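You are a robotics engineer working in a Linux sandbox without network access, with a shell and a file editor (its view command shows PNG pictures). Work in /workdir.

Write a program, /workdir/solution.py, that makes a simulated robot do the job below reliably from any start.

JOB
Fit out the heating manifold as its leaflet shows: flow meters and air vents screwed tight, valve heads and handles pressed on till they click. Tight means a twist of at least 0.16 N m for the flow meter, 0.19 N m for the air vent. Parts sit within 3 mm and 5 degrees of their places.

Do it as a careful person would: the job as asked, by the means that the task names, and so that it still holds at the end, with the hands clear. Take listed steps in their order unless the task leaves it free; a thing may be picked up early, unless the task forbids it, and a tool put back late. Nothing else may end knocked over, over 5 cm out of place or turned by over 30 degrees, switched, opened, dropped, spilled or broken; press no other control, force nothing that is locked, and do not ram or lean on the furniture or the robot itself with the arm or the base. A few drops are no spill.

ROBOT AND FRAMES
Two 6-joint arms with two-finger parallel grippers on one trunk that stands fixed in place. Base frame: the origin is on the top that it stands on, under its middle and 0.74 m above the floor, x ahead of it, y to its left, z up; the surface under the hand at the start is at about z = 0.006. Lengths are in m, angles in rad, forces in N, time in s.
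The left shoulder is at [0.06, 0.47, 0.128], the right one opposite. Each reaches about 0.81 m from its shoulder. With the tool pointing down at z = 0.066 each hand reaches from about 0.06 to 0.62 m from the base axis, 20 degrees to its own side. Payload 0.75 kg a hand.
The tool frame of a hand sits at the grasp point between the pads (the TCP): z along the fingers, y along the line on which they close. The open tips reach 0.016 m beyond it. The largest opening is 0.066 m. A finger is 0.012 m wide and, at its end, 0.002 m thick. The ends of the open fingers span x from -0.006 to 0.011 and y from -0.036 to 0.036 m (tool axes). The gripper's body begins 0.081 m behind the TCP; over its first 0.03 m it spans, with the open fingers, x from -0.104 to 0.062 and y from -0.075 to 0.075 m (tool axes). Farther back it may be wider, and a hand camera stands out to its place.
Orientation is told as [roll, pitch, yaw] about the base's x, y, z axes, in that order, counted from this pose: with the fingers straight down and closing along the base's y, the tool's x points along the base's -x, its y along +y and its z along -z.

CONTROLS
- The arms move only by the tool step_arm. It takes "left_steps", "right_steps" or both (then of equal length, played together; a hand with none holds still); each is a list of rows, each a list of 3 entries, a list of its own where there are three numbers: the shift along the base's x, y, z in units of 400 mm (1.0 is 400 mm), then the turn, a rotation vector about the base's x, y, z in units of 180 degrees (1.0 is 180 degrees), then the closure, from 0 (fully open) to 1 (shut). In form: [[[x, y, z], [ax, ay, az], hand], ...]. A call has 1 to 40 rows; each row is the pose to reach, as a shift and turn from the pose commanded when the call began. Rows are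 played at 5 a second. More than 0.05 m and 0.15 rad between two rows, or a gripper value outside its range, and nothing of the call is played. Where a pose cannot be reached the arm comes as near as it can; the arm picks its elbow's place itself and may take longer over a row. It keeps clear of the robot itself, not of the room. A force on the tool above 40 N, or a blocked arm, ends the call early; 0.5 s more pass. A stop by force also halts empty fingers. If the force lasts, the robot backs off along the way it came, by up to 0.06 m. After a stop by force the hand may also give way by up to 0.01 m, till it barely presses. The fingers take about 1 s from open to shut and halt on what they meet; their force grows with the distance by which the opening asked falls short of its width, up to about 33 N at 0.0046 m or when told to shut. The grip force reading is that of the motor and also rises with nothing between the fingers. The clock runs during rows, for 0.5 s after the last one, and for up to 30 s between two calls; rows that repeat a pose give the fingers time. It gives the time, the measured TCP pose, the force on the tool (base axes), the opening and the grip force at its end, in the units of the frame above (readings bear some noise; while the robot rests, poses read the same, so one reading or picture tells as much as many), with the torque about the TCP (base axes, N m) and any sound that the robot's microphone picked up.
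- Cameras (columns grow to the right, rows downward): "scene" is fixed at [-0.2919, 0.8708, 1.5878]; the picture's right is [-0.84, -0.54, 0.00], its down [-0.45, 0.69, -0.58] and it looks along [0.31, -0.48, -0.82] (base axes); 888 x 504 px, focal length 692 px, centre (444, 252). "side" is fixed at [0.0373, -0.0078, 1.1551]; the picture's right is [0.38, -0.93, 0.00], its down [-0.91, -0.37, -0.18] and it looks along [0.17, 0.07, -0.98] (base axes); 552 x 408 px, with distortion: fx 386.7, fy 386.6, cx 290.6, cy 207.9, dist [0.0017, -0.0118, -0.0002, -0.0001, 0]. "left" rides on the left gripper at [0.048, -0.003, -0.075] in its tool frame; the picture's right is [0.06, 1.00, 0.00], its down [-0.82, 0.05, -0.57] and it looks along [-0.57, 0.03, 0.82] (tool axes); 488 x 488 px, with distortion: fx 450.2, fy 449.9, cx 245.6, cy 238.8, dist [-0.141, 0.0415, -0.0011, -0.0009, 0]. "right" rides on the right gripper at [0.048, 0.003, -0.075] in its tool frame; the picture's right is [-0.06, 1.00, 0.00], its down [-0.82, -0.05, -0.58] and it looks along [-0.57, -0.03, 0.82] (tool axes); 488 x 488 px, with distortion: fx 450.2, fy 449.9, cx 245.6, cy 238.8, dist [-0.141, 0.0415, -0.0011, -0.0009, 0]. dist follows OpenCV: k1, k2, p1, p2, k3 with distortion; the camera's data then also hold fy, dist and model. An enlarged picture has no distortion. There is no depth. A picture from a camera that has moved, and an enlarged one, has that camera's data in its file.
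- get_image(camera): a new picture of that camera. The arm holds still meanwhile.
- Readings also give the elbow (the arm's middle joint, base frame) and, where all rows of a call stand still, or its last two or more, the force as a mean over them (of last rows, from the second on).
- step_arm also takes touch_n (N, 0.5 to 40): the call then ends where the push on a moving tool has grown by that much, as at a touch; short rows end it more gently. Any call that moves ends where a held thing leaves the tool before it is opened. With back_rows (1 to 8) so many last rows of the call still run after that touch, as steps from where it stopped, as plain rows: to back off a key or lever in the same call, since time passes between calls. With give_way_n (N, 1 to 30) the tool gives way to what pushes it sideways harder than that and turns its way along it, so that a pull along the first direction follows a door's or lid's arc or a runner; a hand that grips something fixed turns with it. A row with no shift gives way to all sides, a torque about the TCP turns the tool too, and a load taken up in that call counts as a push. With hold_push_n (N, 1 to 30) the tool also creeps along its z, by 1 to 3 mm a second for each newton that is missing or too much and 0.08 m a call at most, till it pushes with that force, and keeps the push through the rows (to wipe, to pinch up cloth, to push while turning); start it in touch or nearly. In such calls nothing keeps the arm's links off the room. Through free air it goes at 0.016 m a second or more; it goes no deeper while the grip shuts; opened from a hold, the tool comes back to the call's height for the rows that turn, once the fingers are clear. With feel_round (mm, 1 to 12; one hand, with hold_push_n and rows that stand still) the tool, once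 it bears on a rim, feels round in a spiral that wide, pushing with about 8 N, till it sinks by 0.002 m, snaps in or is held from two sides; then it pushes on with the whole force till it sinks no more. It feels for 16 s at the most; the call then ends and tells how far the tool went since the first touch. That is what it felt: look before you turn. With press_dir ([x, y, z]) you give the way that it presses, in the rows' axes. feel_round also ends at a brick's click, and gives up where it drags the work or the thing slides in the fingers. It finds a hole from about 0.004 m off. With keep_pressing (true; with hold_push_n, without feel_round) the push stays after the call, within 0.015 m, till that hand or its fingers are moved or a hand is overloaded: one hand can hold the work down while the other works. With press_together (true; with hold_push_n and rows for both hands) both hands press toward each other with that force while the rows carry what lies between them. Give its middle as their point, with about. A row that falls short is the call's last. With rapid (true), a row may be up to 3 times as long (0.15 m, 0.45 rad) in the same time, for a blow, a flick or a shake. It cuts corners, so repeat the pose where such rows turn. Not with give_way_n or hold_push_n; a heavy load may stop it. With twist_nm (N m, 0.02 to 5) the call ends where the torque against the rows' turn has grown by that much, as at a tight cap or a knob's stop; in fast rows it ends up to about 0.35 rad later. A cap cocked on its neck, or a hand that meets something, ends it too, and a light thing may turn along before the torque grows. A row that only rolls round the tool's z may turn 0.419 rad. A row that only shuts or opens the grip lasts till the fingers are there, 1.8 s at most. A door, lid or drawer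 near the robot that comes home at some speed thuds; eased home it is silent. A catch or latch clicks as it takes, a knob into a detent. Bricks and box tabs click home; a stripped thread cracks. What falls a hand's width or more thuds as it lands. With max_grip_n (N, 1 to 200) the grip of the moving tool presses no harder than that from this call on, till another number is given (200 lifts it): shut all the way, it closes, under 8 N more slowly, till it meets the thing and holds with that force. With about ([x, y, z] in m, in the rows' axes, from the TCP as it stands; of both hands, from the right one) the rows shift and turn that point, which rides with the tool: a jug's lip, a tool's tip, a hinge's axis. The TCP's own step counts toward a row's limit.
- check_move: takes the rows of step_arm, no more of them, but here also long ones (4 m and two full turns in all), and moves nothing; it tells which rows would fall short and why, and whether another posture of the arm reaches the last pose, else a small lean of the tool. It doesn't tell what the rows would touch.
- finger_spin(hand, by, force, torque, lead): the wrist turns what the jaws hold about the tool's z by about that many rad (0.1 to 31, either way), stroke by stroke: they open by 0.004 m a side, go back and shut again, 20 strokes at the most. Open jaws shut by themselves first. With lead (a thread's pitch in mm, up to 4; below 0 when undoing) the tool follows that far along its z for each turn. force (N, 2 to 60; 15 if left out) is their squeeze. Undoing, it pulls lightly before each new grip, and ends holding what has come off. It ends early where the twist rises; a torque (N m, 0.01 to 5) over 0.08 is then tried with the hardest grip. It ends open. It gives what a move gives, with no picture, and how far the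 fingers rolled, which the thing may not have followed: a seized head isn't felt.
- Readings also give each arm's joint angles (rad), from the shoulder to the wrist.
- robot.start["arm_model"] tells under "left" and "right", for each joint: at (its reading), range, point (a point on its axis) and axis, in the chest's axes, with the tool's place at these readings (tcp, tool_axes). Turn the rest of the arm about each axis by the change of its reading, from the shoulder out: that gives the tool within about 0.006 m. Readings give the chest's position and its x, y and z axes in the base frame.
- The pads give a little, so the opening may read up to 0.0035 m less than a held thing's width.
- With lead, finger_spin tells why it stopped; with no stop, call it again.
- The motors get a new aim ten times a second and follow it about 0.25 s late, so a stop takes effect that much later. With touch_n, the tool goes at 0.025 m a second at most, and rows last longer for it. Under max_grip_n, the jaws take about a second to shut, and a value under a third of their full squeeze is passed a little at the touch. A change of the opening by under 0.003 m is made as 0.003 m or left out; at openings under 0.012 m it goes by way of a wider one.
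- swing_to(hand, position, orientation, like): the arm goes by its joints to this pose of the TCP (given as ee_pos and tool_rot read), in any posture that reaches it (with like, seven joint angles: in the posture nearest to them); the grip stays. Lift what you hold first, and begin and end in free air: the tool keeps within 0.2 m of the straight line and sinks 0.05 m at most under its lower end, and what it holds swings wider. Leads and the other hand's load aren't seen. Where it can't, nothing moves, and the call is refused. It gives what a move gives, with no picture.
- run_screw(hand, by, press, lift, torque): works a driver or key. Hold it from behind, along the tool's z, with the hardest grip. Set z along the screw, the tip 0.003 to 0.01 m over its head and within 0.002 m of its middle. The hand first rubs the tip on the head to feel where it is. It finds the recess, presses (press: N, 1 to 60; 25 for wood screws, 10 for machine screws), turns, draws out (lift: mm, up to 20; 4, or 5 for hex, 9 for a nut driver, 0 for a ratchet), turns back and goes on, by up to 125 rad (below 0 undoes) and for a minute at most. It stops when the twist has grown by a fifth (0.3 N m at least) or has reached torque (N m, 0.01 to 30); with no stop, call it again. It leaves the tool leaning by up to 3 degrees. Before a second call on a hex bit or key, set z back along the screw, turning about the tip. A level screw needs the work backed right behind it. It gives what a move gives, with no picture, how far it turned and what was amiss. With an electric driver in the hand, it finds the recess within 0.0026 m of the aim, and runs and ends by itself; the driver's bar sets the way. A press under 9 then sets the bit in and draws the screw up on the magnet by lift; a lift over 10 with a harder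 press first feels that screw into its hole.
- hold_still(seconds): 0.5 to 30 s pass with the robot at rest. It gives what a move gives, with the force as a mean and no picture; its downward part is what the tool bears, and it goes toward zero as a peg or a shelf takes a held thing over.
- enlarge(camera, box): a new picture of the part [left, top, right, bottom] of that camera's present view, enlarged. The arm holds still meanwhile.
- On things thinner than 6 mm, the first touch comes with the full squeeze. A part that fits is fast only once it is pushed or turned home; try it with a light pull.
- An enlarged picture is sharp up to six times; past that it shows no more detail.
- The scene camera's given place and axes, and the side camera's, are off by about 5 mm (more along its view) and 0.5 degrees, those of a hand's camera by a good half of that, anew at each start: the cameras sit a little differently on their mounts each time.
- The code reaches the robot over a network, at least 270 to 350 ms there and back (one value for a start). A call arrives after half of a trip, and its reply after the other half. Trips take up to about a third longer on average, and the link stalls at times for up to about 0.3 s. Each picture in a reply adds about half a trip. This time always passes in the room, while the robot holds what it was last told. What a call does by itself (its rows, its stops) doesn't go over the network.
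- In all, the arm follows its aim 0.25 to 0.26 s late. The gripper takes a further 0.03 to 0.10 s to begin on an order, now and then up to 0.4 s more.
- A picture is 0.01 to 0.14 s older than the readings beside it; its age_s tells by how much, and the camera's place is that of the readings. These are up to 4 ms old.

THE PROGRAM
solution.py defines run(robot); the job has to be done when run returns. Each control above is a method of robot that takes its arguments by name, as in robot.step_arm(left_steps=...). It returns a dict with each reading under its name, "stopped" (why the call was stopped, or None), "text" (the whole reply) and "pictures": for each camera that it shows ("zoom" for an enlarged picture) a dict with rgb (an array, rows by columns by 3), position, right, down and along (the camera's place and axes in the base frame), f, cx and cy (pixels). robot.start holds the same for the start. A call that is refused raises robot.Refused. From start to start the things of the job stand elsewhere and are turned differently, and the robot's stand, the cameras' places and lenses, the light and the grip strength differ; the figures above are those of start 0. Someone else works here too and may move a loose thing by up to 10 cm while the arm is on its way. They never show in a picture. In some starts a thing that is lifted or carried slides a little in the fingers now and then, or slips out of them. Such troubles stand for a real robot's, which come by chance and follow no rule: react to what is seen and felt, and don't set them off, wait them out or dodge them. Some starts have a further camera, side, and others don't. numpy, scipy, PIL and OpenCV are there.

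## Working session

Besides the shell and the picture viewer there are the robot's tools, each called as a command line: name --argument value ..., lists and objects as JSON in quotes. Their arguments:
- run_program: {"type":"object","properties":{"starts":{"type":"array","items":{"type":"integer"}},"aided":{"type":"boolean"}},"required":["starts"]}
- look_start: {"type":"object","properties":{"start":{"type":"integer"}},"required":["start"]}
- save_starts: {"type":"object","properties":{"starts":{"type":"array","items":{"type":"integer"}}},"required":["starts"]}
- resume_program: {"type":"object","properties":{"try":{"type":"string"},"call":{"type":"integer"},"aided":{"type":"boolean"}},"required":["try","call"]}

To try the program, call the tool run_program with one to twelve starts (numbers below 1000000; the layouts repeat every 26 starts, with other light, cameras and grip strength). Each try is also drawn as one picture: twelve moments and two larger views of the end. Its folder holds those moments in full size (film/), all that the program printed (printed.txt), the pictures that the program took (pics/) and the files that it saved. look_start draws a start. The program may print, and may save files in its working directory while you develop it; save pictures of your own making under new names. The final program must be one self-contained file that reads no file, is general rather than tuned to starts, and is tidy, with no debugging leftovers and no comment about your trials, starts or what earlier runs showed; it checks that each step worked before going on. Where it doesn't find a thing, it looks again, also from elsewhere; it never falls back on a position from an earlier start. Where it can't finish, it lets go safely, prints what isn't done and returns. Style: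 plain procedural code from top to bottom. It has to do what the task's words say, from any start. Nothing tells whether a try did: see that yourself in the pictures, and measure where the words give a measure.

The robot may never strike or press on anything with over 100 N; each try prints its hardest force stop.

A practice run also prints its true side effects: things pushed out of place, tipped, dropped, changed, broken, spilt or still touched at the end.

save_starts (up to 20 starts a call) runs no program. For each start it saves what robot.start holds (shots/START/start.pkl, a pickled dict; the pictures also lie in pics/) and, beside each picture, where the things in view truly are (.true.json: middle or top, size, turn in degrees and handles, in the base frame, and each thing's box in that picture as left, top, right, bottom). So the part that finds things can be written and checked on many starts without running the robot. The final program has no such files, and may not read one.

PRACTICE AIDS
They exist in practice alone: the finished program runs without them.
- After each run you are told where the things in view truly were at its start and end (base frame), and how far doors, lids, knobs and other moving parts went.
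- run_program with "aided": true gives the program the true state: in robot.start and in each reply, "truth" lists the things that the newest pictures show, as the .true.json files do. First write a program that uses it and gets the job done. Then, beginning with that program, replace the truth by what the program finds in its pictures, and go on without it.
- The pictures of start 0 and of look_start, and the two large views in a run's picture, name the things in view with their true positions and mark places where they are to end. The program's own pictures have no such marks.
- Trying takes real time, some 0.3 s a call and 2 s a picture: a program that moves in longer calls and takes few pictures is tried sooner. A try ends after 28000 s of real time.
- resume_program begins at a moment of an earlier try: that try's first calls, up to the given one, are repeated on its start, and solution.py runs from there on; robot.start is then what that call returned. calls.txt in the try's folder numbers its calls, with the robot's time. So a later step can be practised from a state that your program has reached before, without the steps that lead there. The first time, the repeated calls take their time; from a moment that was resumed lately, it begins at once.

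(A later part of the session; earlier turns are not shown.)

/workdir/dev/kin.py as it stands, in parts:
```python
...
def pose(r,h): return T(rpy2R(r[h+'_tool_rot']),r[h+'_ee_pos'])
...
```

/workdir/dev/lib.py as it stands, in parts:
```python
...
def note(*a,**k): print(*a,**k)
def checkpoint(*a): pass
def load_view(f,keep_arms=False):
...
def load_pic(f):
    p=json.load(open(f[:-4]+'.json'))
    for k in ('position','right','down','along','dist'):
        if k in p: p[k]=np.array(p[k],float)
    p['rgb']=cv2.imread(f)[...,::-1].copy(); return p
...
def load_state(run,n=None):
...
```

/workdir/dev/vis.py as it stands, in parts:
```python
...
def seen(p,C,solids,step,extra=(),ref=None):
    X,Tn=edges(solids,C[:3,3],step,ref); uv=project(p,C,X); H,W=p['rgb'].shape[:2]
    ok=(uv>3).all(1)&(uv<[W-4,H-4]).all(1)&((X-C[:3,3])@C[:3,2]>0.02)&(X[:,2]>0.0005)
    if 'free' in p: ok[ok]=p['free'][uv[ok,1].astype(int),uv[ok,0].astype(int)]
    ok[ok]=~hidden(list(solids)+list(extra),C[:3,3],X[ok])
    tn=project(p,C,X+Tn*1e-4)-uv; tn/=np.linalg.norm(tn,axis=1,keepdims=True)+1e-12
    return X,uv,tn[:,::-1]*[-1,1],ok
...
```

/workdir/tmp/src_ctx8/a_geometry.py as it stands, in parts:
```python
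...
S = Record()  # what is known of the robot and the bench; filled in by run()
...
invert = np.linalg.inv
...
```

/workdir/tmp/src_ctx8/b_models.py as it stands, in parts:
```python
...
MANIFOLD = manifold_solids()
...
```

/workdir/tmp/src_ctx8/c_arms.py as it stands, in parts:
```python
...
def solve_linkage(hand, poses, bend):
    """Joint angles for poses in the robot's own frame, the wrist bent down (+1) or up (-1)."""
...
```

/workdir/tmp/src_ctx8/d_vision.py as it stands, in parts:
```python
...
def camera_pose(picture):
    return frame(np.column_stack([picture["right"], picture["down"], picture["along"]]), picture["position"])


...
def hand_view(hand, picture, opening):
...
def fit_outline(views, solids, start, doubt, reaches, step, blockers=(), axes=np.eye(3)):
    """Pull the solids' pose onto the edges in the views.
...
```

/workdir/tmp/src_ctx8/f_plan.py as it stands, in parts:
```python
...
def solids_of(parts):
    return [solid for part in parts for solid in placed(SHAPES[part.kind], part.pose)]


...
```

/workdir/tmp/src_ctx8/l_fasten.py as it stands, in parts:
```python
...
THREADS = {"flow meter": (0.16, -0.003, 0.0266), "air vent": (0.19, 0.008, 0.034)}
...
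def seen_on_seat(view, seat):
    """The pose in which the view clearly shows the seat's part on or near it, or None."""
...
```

View /workdir/tmp/a.png

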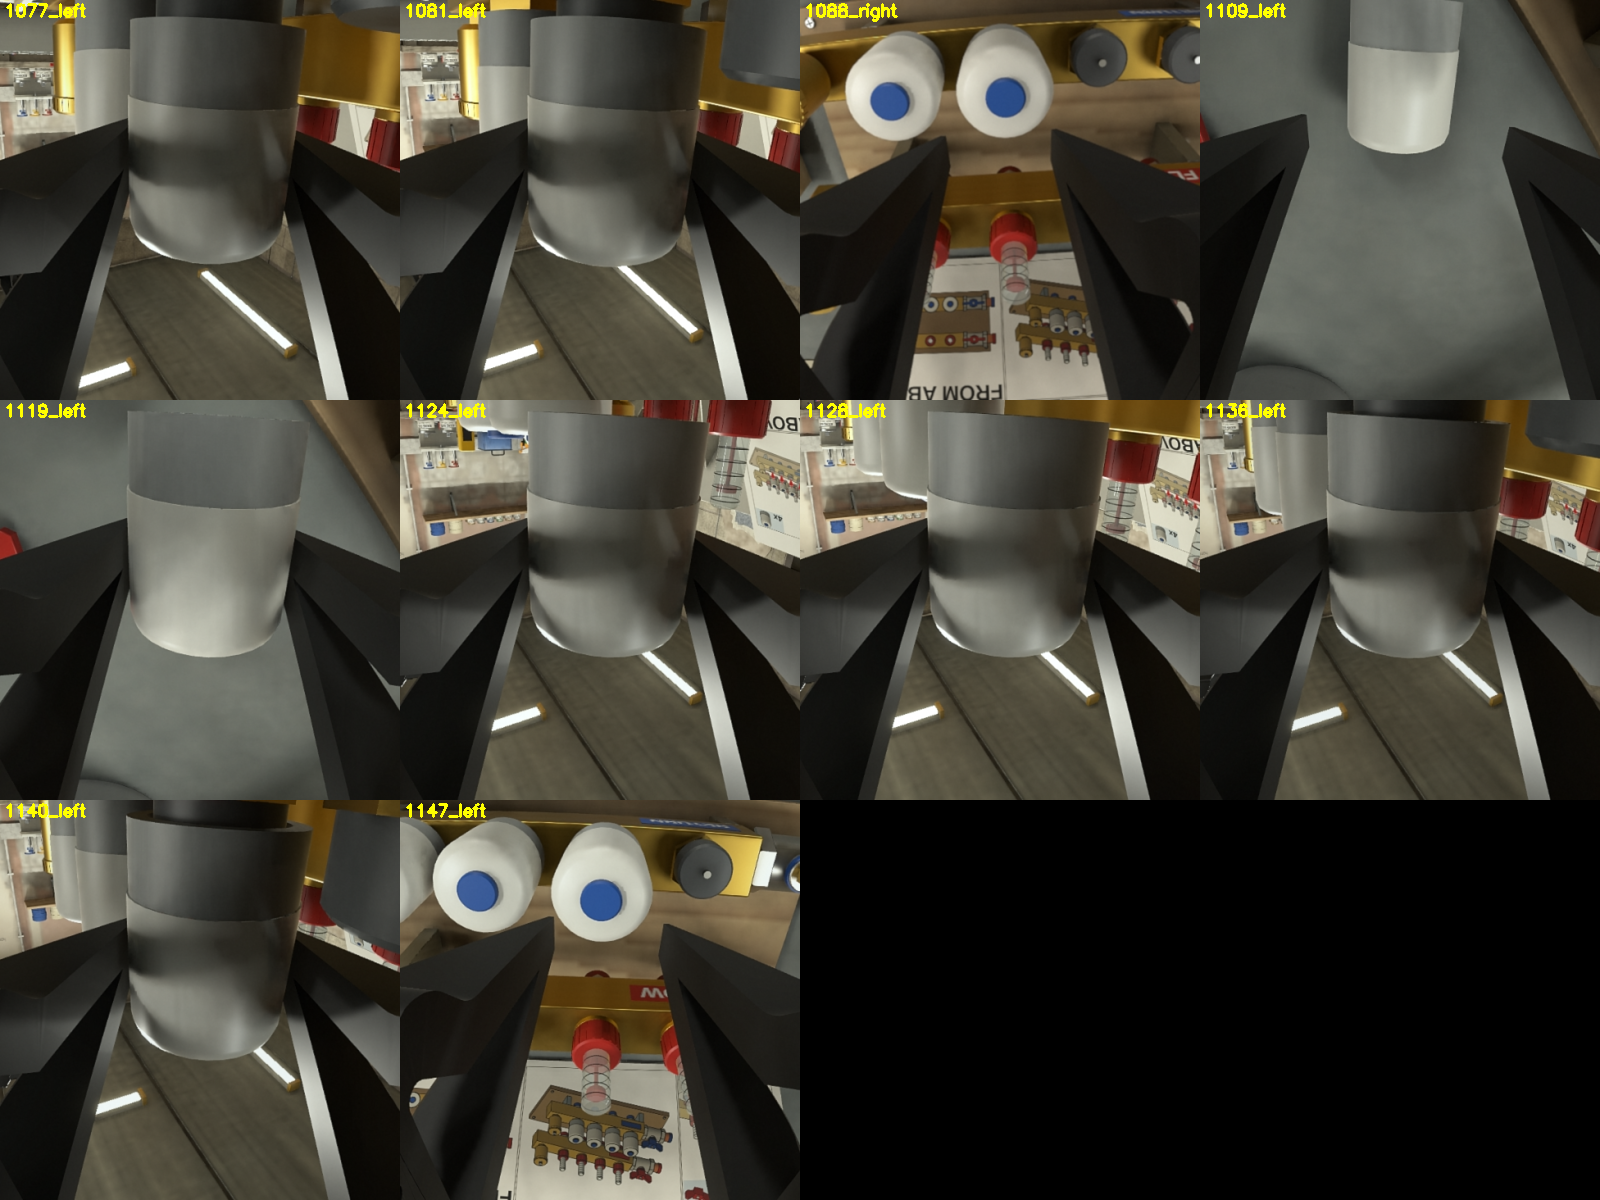

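```bash
cd /workdir && cat > tmp/q5.py <<'E'
exec(open('/workdir/dev/lib.py').read())
load_state('046_start2002')
for s in S.seats:
    if s.kind not in THREADS: s.state='empty'
for f,hand in (('1088_right','right'),('1147_left','left')):
    p=load_pic(f'/workdir/runs/044_start2002/pics/{f}.png'); arm=S.arms[hand]
    joints=solve_linkage(hand,camera_pose(p)@invert(arm.told_mount),1); joints_now=lambda h:joints
    v=hand_view(hand,p,0.03)
    heads=[s for s in S.seats if s.kind=='valve head']
    M=MANIFOLD+solids_of(s for s in S.seats if s.state=='fast')
    fit=fit_outline([v],M,np.eye(4),[0.002]*3+[0.01]*3,(5,3,2,2),0.002,solids_of(heads[:2+(hand=='left')])); print(f,round(fit.share,2),np.round(fit.pose[:3,3]*1000,1))
    v.pose=invert(fit.pose)@v.pose
    for s in heads[:2+(hand=='left')]:
        seen_on_seat(v,s)
E
sed -i 's/^def checkpoint(\*a): pass/def checkpoint(*a): pass\ndef keep(*a): return ()/' dev/lib.py; python3 tmp/q5.py; python3 - <<'E'
L=open('/workdir/runs/044_start2002/calls.txt').read().splitlines()
print(' '.join(l.split()[0]+':'+l.split()[1]+l.split()[3][:3] for l in L[900:975]))
E
```

```text
[ 0.338 -0.004] [-0.003  0.004  0.007] [array([ 0.34 , -0.009]), array([0.337, 0.   ])]
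1088_right 0.74 [ 0.4 -0.   0.7]
on seat 0.77 424 [-0.5  1.4 -0.6] [-4.3 -2.4  0. ]

on seat 0.74 424 [-0.2  0.3  2.8] [-0.5 -1.4  0. ]

1147_left 0.77 [0.4 0.3 0.2]
on seat 0.47 203 [-3.3  5.1  9. ] [-6.9 -4.9 -0.1]

on seat 0.75 407 [-0.  -0.  -1.1] [-1.  -0.9  0. ]

on seat 0.76 417 [ 0.3 -1.   2.5] [ 2.  -0.3 -0. ]

901:1626.7ste 902:1627.7ste 903:1628.8ste 904:1629.8ste 905:1632.1ste 906:1633.3ste 907:1634.3ste 908:1635.4ste 909:1637.0ste 910:1638.5ste 911:1640.8ste 912:1642.7ste 913:1643.9ste 914:1647.5ste 915:1648.6ste 916:1650.2ste 917:1652.6ste 918:1654.8ste 919:1656.1ste 920:1659.7ste 921:1660.8ste 922:1661.8ste 923:1662.8ste 924:1664.5ste 925:1666.7ste 926:1669.0ste 927:1670.0ste 928:1671.2ste 929:1674.7ste 930:1675.7ste 931:1677.0ste 932:1678.2ste 933:1679.5ste 934:1680.7ste 935:1681.9ste 936:1683.2ste 937:1684.4ste 938:1685.7ste 939:1686.9ste 940:1688.2ste 941:1689.4ste 942:1690.4ste 943:1691.7ste 944:1694.1ste 945:1699.6ste 946:1705.3ste 947:1706.7ste 948:1708.0hol 949:1708.4get 950:1712.9ste 951:1715.9ste 952:1716.9ste 953:1717.9ste 954:1719.0ste 955:1720.0ste 956:1722.3ste 957:1724.0ste 958:1725.1ste 959:1728.6ste 960:1729.9hol 961:1730.2get 962:1739.9ste 963:1741.2ste 964:1742.5hol 965:1742.8get 966:1744.4ste 967:1746.3ste 968:1747.7hol 969:1748.0get 970:1749.7ste 971:1750.9ste 972:1751.9ste 973:1753.0ste 974:1754.0ste 975:1756.8ste
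```

```bash
cd /workdir && cat > tmp/p9.py <<'E'
import glob,re,numpy as np,sys
num=lambda s:np.array([float(x) for x in s.replace(',',' ').split()])
rows=[]
for f in sorted(glob.glob('/workdir/runs/0*/log.txt')):
    run=f.split('/')[-2]
    if run<sys.argv[1]: continue
    ev=[];seen=[];T=[]
    for l in open(f):
        if '] pressed' in l:
            b=re.findall(r'\[([^\]]*)\]',l)
            if len(b)>=4: ev.append((int(l.split()[2]),num(b[1]),num(b[2]),num(b[3]),lastT))
        elif ' T=[' in l: lastT=num(re.search(r'T=\[([^\]]*)\]',l).group(1)); hand='left' if 'left' in l[:40] else 'right'
        elif '] on seat' in l:
            b=re.findall(r'\[([^\]]*)\]',l); seen.append((float(l.split()[3]),num(b[1]),num(b[2])))
        elif '] top' in l: top=num(re.findall(r'\[([^\]]*)\]',l)[1])
        elif '] SEAT' in l:
            if 'head' in l and len(ev)>2 and len(seen)>1 and min(seen[-1][0],seen[-2][0])>0.5:
                disp=lambda s:s[1][:2]+27.5*np.radians([s[2][1],-s[2][0]])
                rows.append(np.hstack([disp(seen[-1]),disp(seen[-2]),ev[-2][1][:2],ev[-1][1][:2],ev[-1][2],ev[-2][3][:2],ev[-1][3][:2],top[:2],np.hypot(*seen[-1][2][:2]),ev[-1][0]]))
            ev=[];seen=[]
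R=np.array(rows); np.set_printoptions(precision=2,suppress=True,linewidth=200); print(len(R),'tilt pct',np.percentile(R[:,16],[50,90,97,100]))
names=['lean0','miss-1','miss','aside','F-1','F','top']
y=(R[:,:2]-R[:,:2].mean(0)).ravel(); print('mean',R[:,:2].mean(0),'sd',y.std(), 'deg per mm',np.polyfit(np.hypot(*R[:,:2].T),R[:,16],1))
for use in ([0],[1],[2],[3],[4],[6],[1,3],[2,3],[0,2,3],[0,2,3,6],[0,1,2,3,4,5,6]):
    A=np.column_stack([(R[:,2+2*k:4+2*k]-R[:,2+2*k:4+2*k].mean(0)).ravel() for k in use]); c=np.linalg.lstsq(A,y,rcond=None)[0]
    print([names[k] for k in use],c,'res',round((y-A@c).std(),2))
print(R[np.argsort(-R[:,16])[:8]].round(1))
E
python3 tmp/p9.py 038
```

```text
123 tilt pct [0.82 1.43 1.99 3.45]
mean [-0.45  0.07] sd 0.4870825688275425 deg per mm [0.99 0.22]
['lean0'] [-0.09] res 0.46
['miss-1'] [0.36] res 0.46
['miss'] [0.25] res 0.47
['aside'] [0.05] res 0.45
['F-1'] [-0.07] res 0.46
['top'] [0.05] res 0.48
['miss-1', 'aside'] [0.35 0.05] res 0.43
['miss', 'aside'] [0.24 0.05] res 0.44
['lean0', 'miss', 'aside'] [-0.    0.24  0.05] res 0.44
['lean0', 'miss', 'aside', 'top'] [-0.    0.26  0.05  0.08] res 0.43
['lean0', 'miss-1', 'miss', 'aside', 'F-1', 'F', 'top'] [ 0.02  0.35  0.14  0.04 -0.02 -0.05  0.05] res 0.39
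[[-1.5  2.5 -0.  -2.7 -0.8  0.6 -0.9  1.3  0.8  8.1  0.5 -2.  -0.5 -0.4  0.7 -1.2  3.4 20. ]
 [ 0.2 -2.1 -1.   3.1  0.2 -1.4 -0.4 -0.5  1.7 -5.5 -0.5  0.1  0.9 -1.   0.5  2.5  2.8 17. ]
 [-1.2 -1.8  0.3  2.2 -0.6 -0.9 -0.7 -1.3  3.1 -7.4 -0.3  1.2  0.5  3.1 -1.   0.   2.6 17. ]
 [ 0.5  1.7 -0.  -3.5  0.4 -0.4  0.1 -1.4 -2.5  5.5  0.  -2.   0.8 -3.9 -1.3  1.2  2.  26. ]
 [-1.3  1.3  0.  -3.1 -0.8  0.  -0.7  0.9  3.8 10.1  3.7 -5.8  0.9 -4.5 -0.7  0.5  2.  20. ]
 [-0.8  0.7  0.1 -2.8 -0.1 -0.1 -0.5 -0.7 -0.6  4.4 -0.6 -1.2  0.6 -2.3 -3.4 -0.1  2.  26. ]
 [-1.1  1.  -0.8 -1.8 -0.4  0.7  0.2  0.8  2.7  3.9 -0.7  0.5  1.8 -2.1 -0.2 -1.4  1.9 26. ]
 [-0.9  0.9 -0.6 -0.4 -0.6  0.6 -0.3  0.5  0.9  2.9  1.3 -2.1  1.6 -3.9  0.1  0.1  1.6 23. ]]
```

```bash
cd /workdir && wc -l src/*.py && cat src/e_motion.py src/f_plan.py
```

```text
   188 src/a_geometry.py
    70 src/b_models.py
   111 src/c_arms.py
   187 src/d_vision.py
   119 src/e_motion.py
   190 src/f_plan.py
   123 src/g_calib.py
   187 src/h_parts.py
   140 src/i_survey.py
   252 src/j_grips.py
   151 src/k_hold.py
   258 src/l_fasten.py
   100 src/m_run.py
    54 src/x_dev.py
  2130 total
# ---------------------------------------------------------------- moving

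def call(name, **arguments):
    reply = getattr(S.robot, name)(**arguments)
    if "left_ee_pos" in reply:
        S.last = reply
    if reply.get("heard"):
        S.heard.append(str(reply["heard"]))
    return reply


def look(hand):
    """A view from the hand's camera, taken once the arm has come to rest."""
    call("hold_still", seconds=0.5)
    return hand_view(hand, call("get_image", camera=hand)["pictures"][hand], grip_width(hand))


def swing(hand, joints):
    arm = S.arms[hand]
    arm.aim = linkage(hand, joints - sag(hand, joints) + arm.trim)[0]
    call("swing_to", hand=hand, position=arm.aim[:3, 3].tolist(), like=np.insert(joints, 2, 0).tolist(),
         orientation=Rotation.from_matrix(arm.aim[:3, :3] @ DOWN).as_euler("xyz").tolist())


def relax(hand):
    """Aim the arm at where it is. After a stop or a push the robot does not tell its aim."""
    try:
        swing(hand, joints_now(hand))
    except S.robot.Refused:
        note('relax refused')
        S.arms[hand].trim = np.zeros(6)


def play(hand, aims, **options):
    """Send poses in the robot's own frame as rows; gives the reply."""
    arm = S.arms[hand]
    for first in range(0, len(aims), 40):
        batch = aims[first:first + 40]
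        rows = [[((aim[:3, 3] - arm.aim[:3, 3]) / 0.4).tolist(),
                 (turn_of(aim[:3, :3] @ arm.aim[:3, :3].T) / np.pi).tolist(), arm.closure] for aim in batch]
        reply = call("step_arm", **{hand + "_steps": rows}, **options)
        arm.aim = batch[-1]
        if "out of reach" in reply["text"]:
            arm.barred.append(tool_now(hand))
        if reply["stopped"] or "hold_push_n" in options or "out of reach" in reply["text"]:
            relax(hand)
            break
    return reply


def follow(hand, path, stride=0.04, **options):
    """Move along a path of joint readings, allowing for sag and friction."""
    arm, path = S.arms[hand], np.array(path)
    last_step = path[-1] - path[-2]
    arm.way = np.where(np.abs(last_step) > 0.002, np.sign(last_step), arm.way)
    aims = np.vstack([solve_linkage(hand, arm.aim, bend_now(hand)),
                      path[1:] - sag(hand, path[1:]) + arm.trim + 0.6 * FRICTION * arm.way])
    fine = linkage(hand, np.vstack([np.linspace(a, b, 2 + int(np.abs(b - a).max() / 0.004))[1:]
                                    for a, b in zip(aims, aims[1:])]))[0]
    fine = np.concatenate([arm.aim[None], fine])
    cost = np.cumsum(np.maximum(length(np.diff(fine[:, :3, 3], axis=0)) / stride,
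                                length(turn_of(fine[1:] @ invert(fine[:-1]))) / 0.135))
    count = int(cost[-1] + 1 + min(cost[-1], 3))
    pace = np.minimum(np.arange(count, 0, -1) / 4, 1) ** 1.5
    rows = np.append(np.searchsorted(cost, cost[-1] * np.cumsum(pace)[:-1] / pace.sum()), len(cost) - 1)
    return play(hand, list(fine[1:][rows]), **options)


def straight(start, end, step=0.008):
    """Poses along a straight line, both ends included."""
    rotation = turn_of(end[:3, :3] @ start[:3, :3].T)
    t = np.linspace(0, 1, 2 + int(max(length(end[:3, 3] - start[:3, 3]), 0.15 * length(rotation)) / step))[:, None]
    return frame(turn(t * rotation) @ start[:3, :3], start[:3, 3] + t * (end[:3, 3] - start[:3, 3]))


def glide(hand, goal, stride=0.02, **options):
    return follow(hand, joints_for(hand, straight(tool_now(hand), goal), bend_now(hand)), stride, **options)


def feel_to(hand, goal, stride, force, slack):
    """Glide toward goal till the tool is within slack of it or barred; gives how far it is short.

    The joints' friction feigns a touch as they set off, so they are set going first, and a stop is tried again.
    """
    for attempt in range(4):
        start = tool_now(hand)
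        glide(hand, straight(start, goal, 0.0025)[1])
        stopped = glide(hand, goal, stride, touch_n=force)["stopped"]
        moved, short = (length((tool_now(hand) - pose)[:3, 3]) for pose in (start, goal))
        if not stopped or short < slack or attempt and moved < 0.0015:
            break
        note('early touch', round(short * 1000, 1))
    return short


def settle(hand, goal, within, tries, tip=np.zeros(3)):
    """Correct the aim till the tool's point tip is where goal puts it."""
    arm, wanted = S.arms[hand], joints_for(hand, goal, bend_now(hand))
    for _ in range(tries):
        pose = tool_now(hand)
        miss = length((carry(pose, tip) - carry(goal, tip)) * [1, 1, 0.5])
        if max(miss, 0.06 * length(turn_of(invert(goal) @ pose))) < within:
            return
        error = np.clip(wanted - joints_now(hand), -0.03, 0.03)
        arm.trim = np.clip(arm.trim + 0.8 * error, -0.04, 0.04)
        follow(hand, [wanted - error, wanted])


def set_opening(hand, opening, **options):
    arm = S.arms[hand]
    arm.closure = float(np.clip(1 - opening / OPEN, 0, 1))
    play(hand, [arm.aim], **options)


def pointing(pos, heading, tilt=0.0):
    """The tool at pos, its fingers tilted from straight down toward heading, its camera behind them."""
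    return frame(turn(heading * Z) @ turn(-tilt * Y) @ DOWN, pos)


# ---------------------------------------------------------------- keeping clear

# The neighbouring job's things and the next bench, which are not to be touched.
NEIGHBOURS = [box((-0.067, 0.087), (-0.645, -0.407), (0, 0.027)), box((-0.15, -0.11), (-0.51, -0.425), (0, 0.027)),
              box((-0.16, 0.4), (-1.2, -0.55), (0, 0.06)), box((0.16, 0.4), (-1.0, -0.56), (0, 0.27)),
              box((-0.5, 0.6), (0.53, 1.2), (0, 0.17))]
LEAFLET_SLOPE = np.array([0.134, 0, 0.265])


def leaflet_solids():
    """The leaflet, from the middle of its lower front edge."""
    side = [(0, 0), (0.193, 0), LEAFLET_SLOPE[[0, 2]]]
    return [prism(side, 0.21, spin(np.pi / 2 * X), "white")]


def solids_of(parts):
    return [solid for part in parts for solid in placed(SHAPES[part.kind], part.pose)]


def part_solids(but=None):
    return solids_of(part for part in S.parts if part is not but)


def robot_solids():
    solids = [rod((0, 0, 0), top * Z, radius) for top, radius in ((0.045, 0.05), (0.1, 0.045), (0.8, 0.035))]
    for hand in HANDS:
        foot = shoulder(hand) * [1, 1, 0]
        solids += [rod(foot, foot + 0.02 * Z, 0.112), rod(foot, foot + 0.16 * Z, 0.07)]
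    return placed(solids, invert(S.manifold))


def fixtures(but=None):
    fitted = solids_of(seat for seat in S.seats if seat.state != "empty" and seat is not but)
    return MANIFOLD + fitted + NEIGHBOURS + placed(leaflet_solids(), S.leaflet) + robot_solids()


def obstacles(but=None):
    return fixtures(but) + part_solids(but)


def arm_balls(hand, joints, opening, load):
    """Centres (for each set of joints) and radii of balls that cover fingers, load, gripper and forearm."""
    arm = S.arms[hand]
    tool, elbow = linkage(hand, joints + arm.offsets)
    tool, elbow = arm.base @ tool, carry(arm.base, elbow)
    local = np.vstack([np.insert(finger_points(opening).reshape(-1, 3), 3, 0, 1), load, PALM])
    centres = local[:, :3] @ np.swapaxes(tool[:, :3, :3], 1, 2) + tool[:, None, :3, 3]
    wrist, along = centres[:, -1:], np.linspace(0.14, 1, 7)[:, None]
    return np.concatenate([centres, wrist + along * (elbow[:, None] - wrist)], 1), np.append(local[:, 3], [0.042] * 7)


def clearance(hand, joints, opening, solids, load=np.zeros((0, 4)), table=0.0, far=0.05):
    """For each set of joints, the least distance to the solids and the table (plus table), up to far."""
    if not len(joints):
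        return np.zeros(0)
    centres, radii = arm_balls(hand, joints, opening, load)
    gaps = np.minimum(centres[..., 2] - radii + table, far).min(1)
    groups = np.array_split(np.argsort(centres[0] @ (centres[0, -8] - centres[0, 0])), 8)
    spans = [(corners.min(0) - far, corners.max(0) + far) for corners in map(corners_of, solids)]
    for group in groups:
        points, size = centres[:, group], radii[group]
        lows, highs = (points - size[:, None]).min(1), (points + size[:, None]).max(1)
        overlaps = ((highs[:, None] > np.array(spans)[:, 0]) & (lows[:, None] < np.array(spans)[:, 1])).all(-1)
        for k in np.nonzero(overlaps.any(0))[0]:
            near = overlaps[:, k] & (gaps > -0.02)
            gaps[near] = np.minimum(gaps[near], (distance_to(solids[k], points[near]) - size).min(1))
    return gaps


def part_balls(kind, pose):
    rims = [corners_of(s).reshape(-1, 2, 3)[::1 + (s.corners is None)] for s in SHAPES[kind]]
    points = [np.linspace(rim[:, 0], rim[:, 1], 2 + int(s.half / 0.005)).reshape(-1, 3)
              for s, rim in zip(SHAPES[kind], rims)]
    return np.insert(carry(pose, np.vstack(points)), 3, 0, 1)


def pivoted(grip, angle):
    """The grip after the part has turned about the line between the pads."""
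    return spin(angle * Y, np.array([PAD_X, 0, min(grip[2, 3], FINGER[0, 0] - 0.004)])) @ grip


def load_balls(hand, angle=0.0):
    part = S.arms[hand].held
    return np.zeros((0, 4)) if part is None else part_balls(part.kind, pivoted(part.grip, angle))


def between(a, b, step=0.03):
    return np.linspace(a, b, 2 + int(np.abs(b - a).max() / step))


def raised(hand, joints, height, inward):
    """The same wrist angles, with the wrist higher and nearer to its shoulder."""
    pose = linkage(hand, joints)[0]
    wrist = pose[:3, 3] - HAND * pose[:3, 2] - shoulder(hand)
    reach = min(length(wrist[:2]) - inward, np.sqrt(max(0.585 ** 2 - (wrist[2] + height) ** 2, 0.01)))
    pose[:3, 3] += height * Z + unit(wrist * [1, 1, 0]) * (max(reach, 0.15) - length(wrist[:2]))
    return np.append(solve_linkage(hand, pose, 1)[:3], joints[3:])


def route(hand, start, goal, margin=0.03):
    """Joint waypoints from start to goal that keep well clear of everything, else the least tight ones, or None."""
    solids, load, opening, tight = obstacles(), load_balls(hand), grip_width(hand), []
    ends = clearance(hand, np.array([start, goal]), opening, solids, load)
    for height, inward in product((0, 0.05, 0.1, 0.16, 0.24), (0, 0.1, 0.2)):
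        stops = [start, raised(hand, start, height, inward), raised(hand, goal, height, inward), goal]
        path = np.vstack([between(a, b) for a, b in zip(stops, stops[1:])])
        tips, gaps = linkage(hand, path)[0][:, :3, 3], clearance(hand, path, opening, solids, load)
        spare = gaps - np.minimum(margin, (ends[:, None] - 0.003 + 0.2 * length(tips - tips[[0, -1], None])).min(0))
        if spare.min() > 0:
            return path
        if spare.min() > -0.01 and gaps.min() > min(ends.min() - 0.003, 0.005):
            tight.append((spare.min(), path))
    return max(tight, key=lambda option: option[0])[1] if tight else None


def roomiest(hand, asides, ways, far, angles):
    """Of the moves by an aside and then far along a way, the one that leaves fingers and load the most room.

    The load may pivot by one of the angles where it has to. Gives the least room, the tool's path and the pivot.
    """
    tool, steps = tool_now(hand), np.linspace(0, far, 1 + round(far / 0.01))[:, None]
    moves = np.array([aside + steps * way for aside, way in product(asides, ways)])
    paths = frame(np.broadcast_to(tool[:3, :3], (*moves.shape, 3)), tool[:3, 3] + moves)
    joints, opening, solids = joints_for(hand, paths, bend_now(hand)), grip_width(hand), obstacles()
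    gaps = np.array([clearance(hand, joints.reshape(-1, 6), opening, solids, load_balls(hand, angle), far=0.008)
                     - 0.003 * abs(angle) for angle in angles]).reshape(-1, *moves.shape[:2])
    room = np.where(reachable(joints), gaps.max(0), -0.05)
    best = (room[:, 1:].min(1) + room.mean(1) + 0.03 * moves[:, -1, 2] - 0.02 * length(moves[:, 0])).argmax()
    forced = np.array(angles)[gaps[:, best].argmax(0)][gaps[0, best] < -0.002]
    return room[best, 1:].min(), paths[best], max(forced, key=abs, default=0.0)


def lift_out(hand):
    """Lift the hand and its load out of a tight place; gives whether they came free, else they go back."""
    tool, part = tool_now(hand), S.arms[hand].held
    ways = [unit(np.array([x, y, 1]) - back * tool[:3, 2])
            for back, x, y in product((0, 0.6, 3), (0, -0.3, 0.3), (0, -0.3, 0.3))]
    room, path, angle = roomiest(hand, [np.zeros(3)], ways, 0.06, [0.0])
    if room < 0 and part:
        asides = np.array(list(product(np.linspace(-0.008, 0.008, 7), np.linspace(-0.024, 0.024, 9), [0.005])))
        room, path, angle = roomiest(hand, asides, ways[::9], 0.09, [0.0, -0.35, 0.35, -0.7, 0.7, -1.05, 1.05])
        note('tight lift', round(room * 1000, 1), np.round((path[[0, -1]] - tool)[:, :3, 3].ravel() * 1000), angle)
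        feel_to(hand, path[0], 0.005, 12, 0.004)
        settle(hand, path[0], 0.001, 4)
    if feel_to(hand, path[-1], 0.008, 22, 0.012) > 0.025 and grip_width(hand) > 0.004:
        note('jammed')
        glide(hand, path[0], 0.005)
        glide(hand, tool, 0.005)
        return False
    if part:
        part.grip = pivoted(part.grip, angle)
    return True


def travel(hand, goal):
    """Take the arm through free air to these joint readings; gives whether it got there."""
    for _ in range(2):
        start = joints_now(hand)
        path = route(hand, start, goal)
        if path is None and clearance(hand, start[None], grip_width(hand), obstacles(), load_balls(hand))[0] < 0.03:
            lift_out(hand)
            path = route(hand, joints_now(hand), goal)
        if path is None:
            note('no route', hand, joints_now(hand), goal)
            return False
        S.arms[hand].trim = np.zeros(6)
        if follow(hand, path)["stopped"]:
            return False
        if np.abs(joints_now(hand) - goal).max() < 0.15:
            return True
    return False


def park(hand):
    return np.abs(joints_now(hand) - PARK).max() < 0.1 or travel(hand, PARK)


def arrive(hand, joints, opening):
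    """Park the other arm, go there and have the empty fingers at this opening; gives whether that worked."""
    if S.arms[hand].held:
        return False
    if opening < grip_width(hand) - 0.002:
        set_opening(hand, opening)
    if not (park(HANDS[hand == "left"]) and travel(hand, joints)):
        return False
    if opening > grip_width(hand) + 0.002:
        set_opening(hand, opening)
    return True
```

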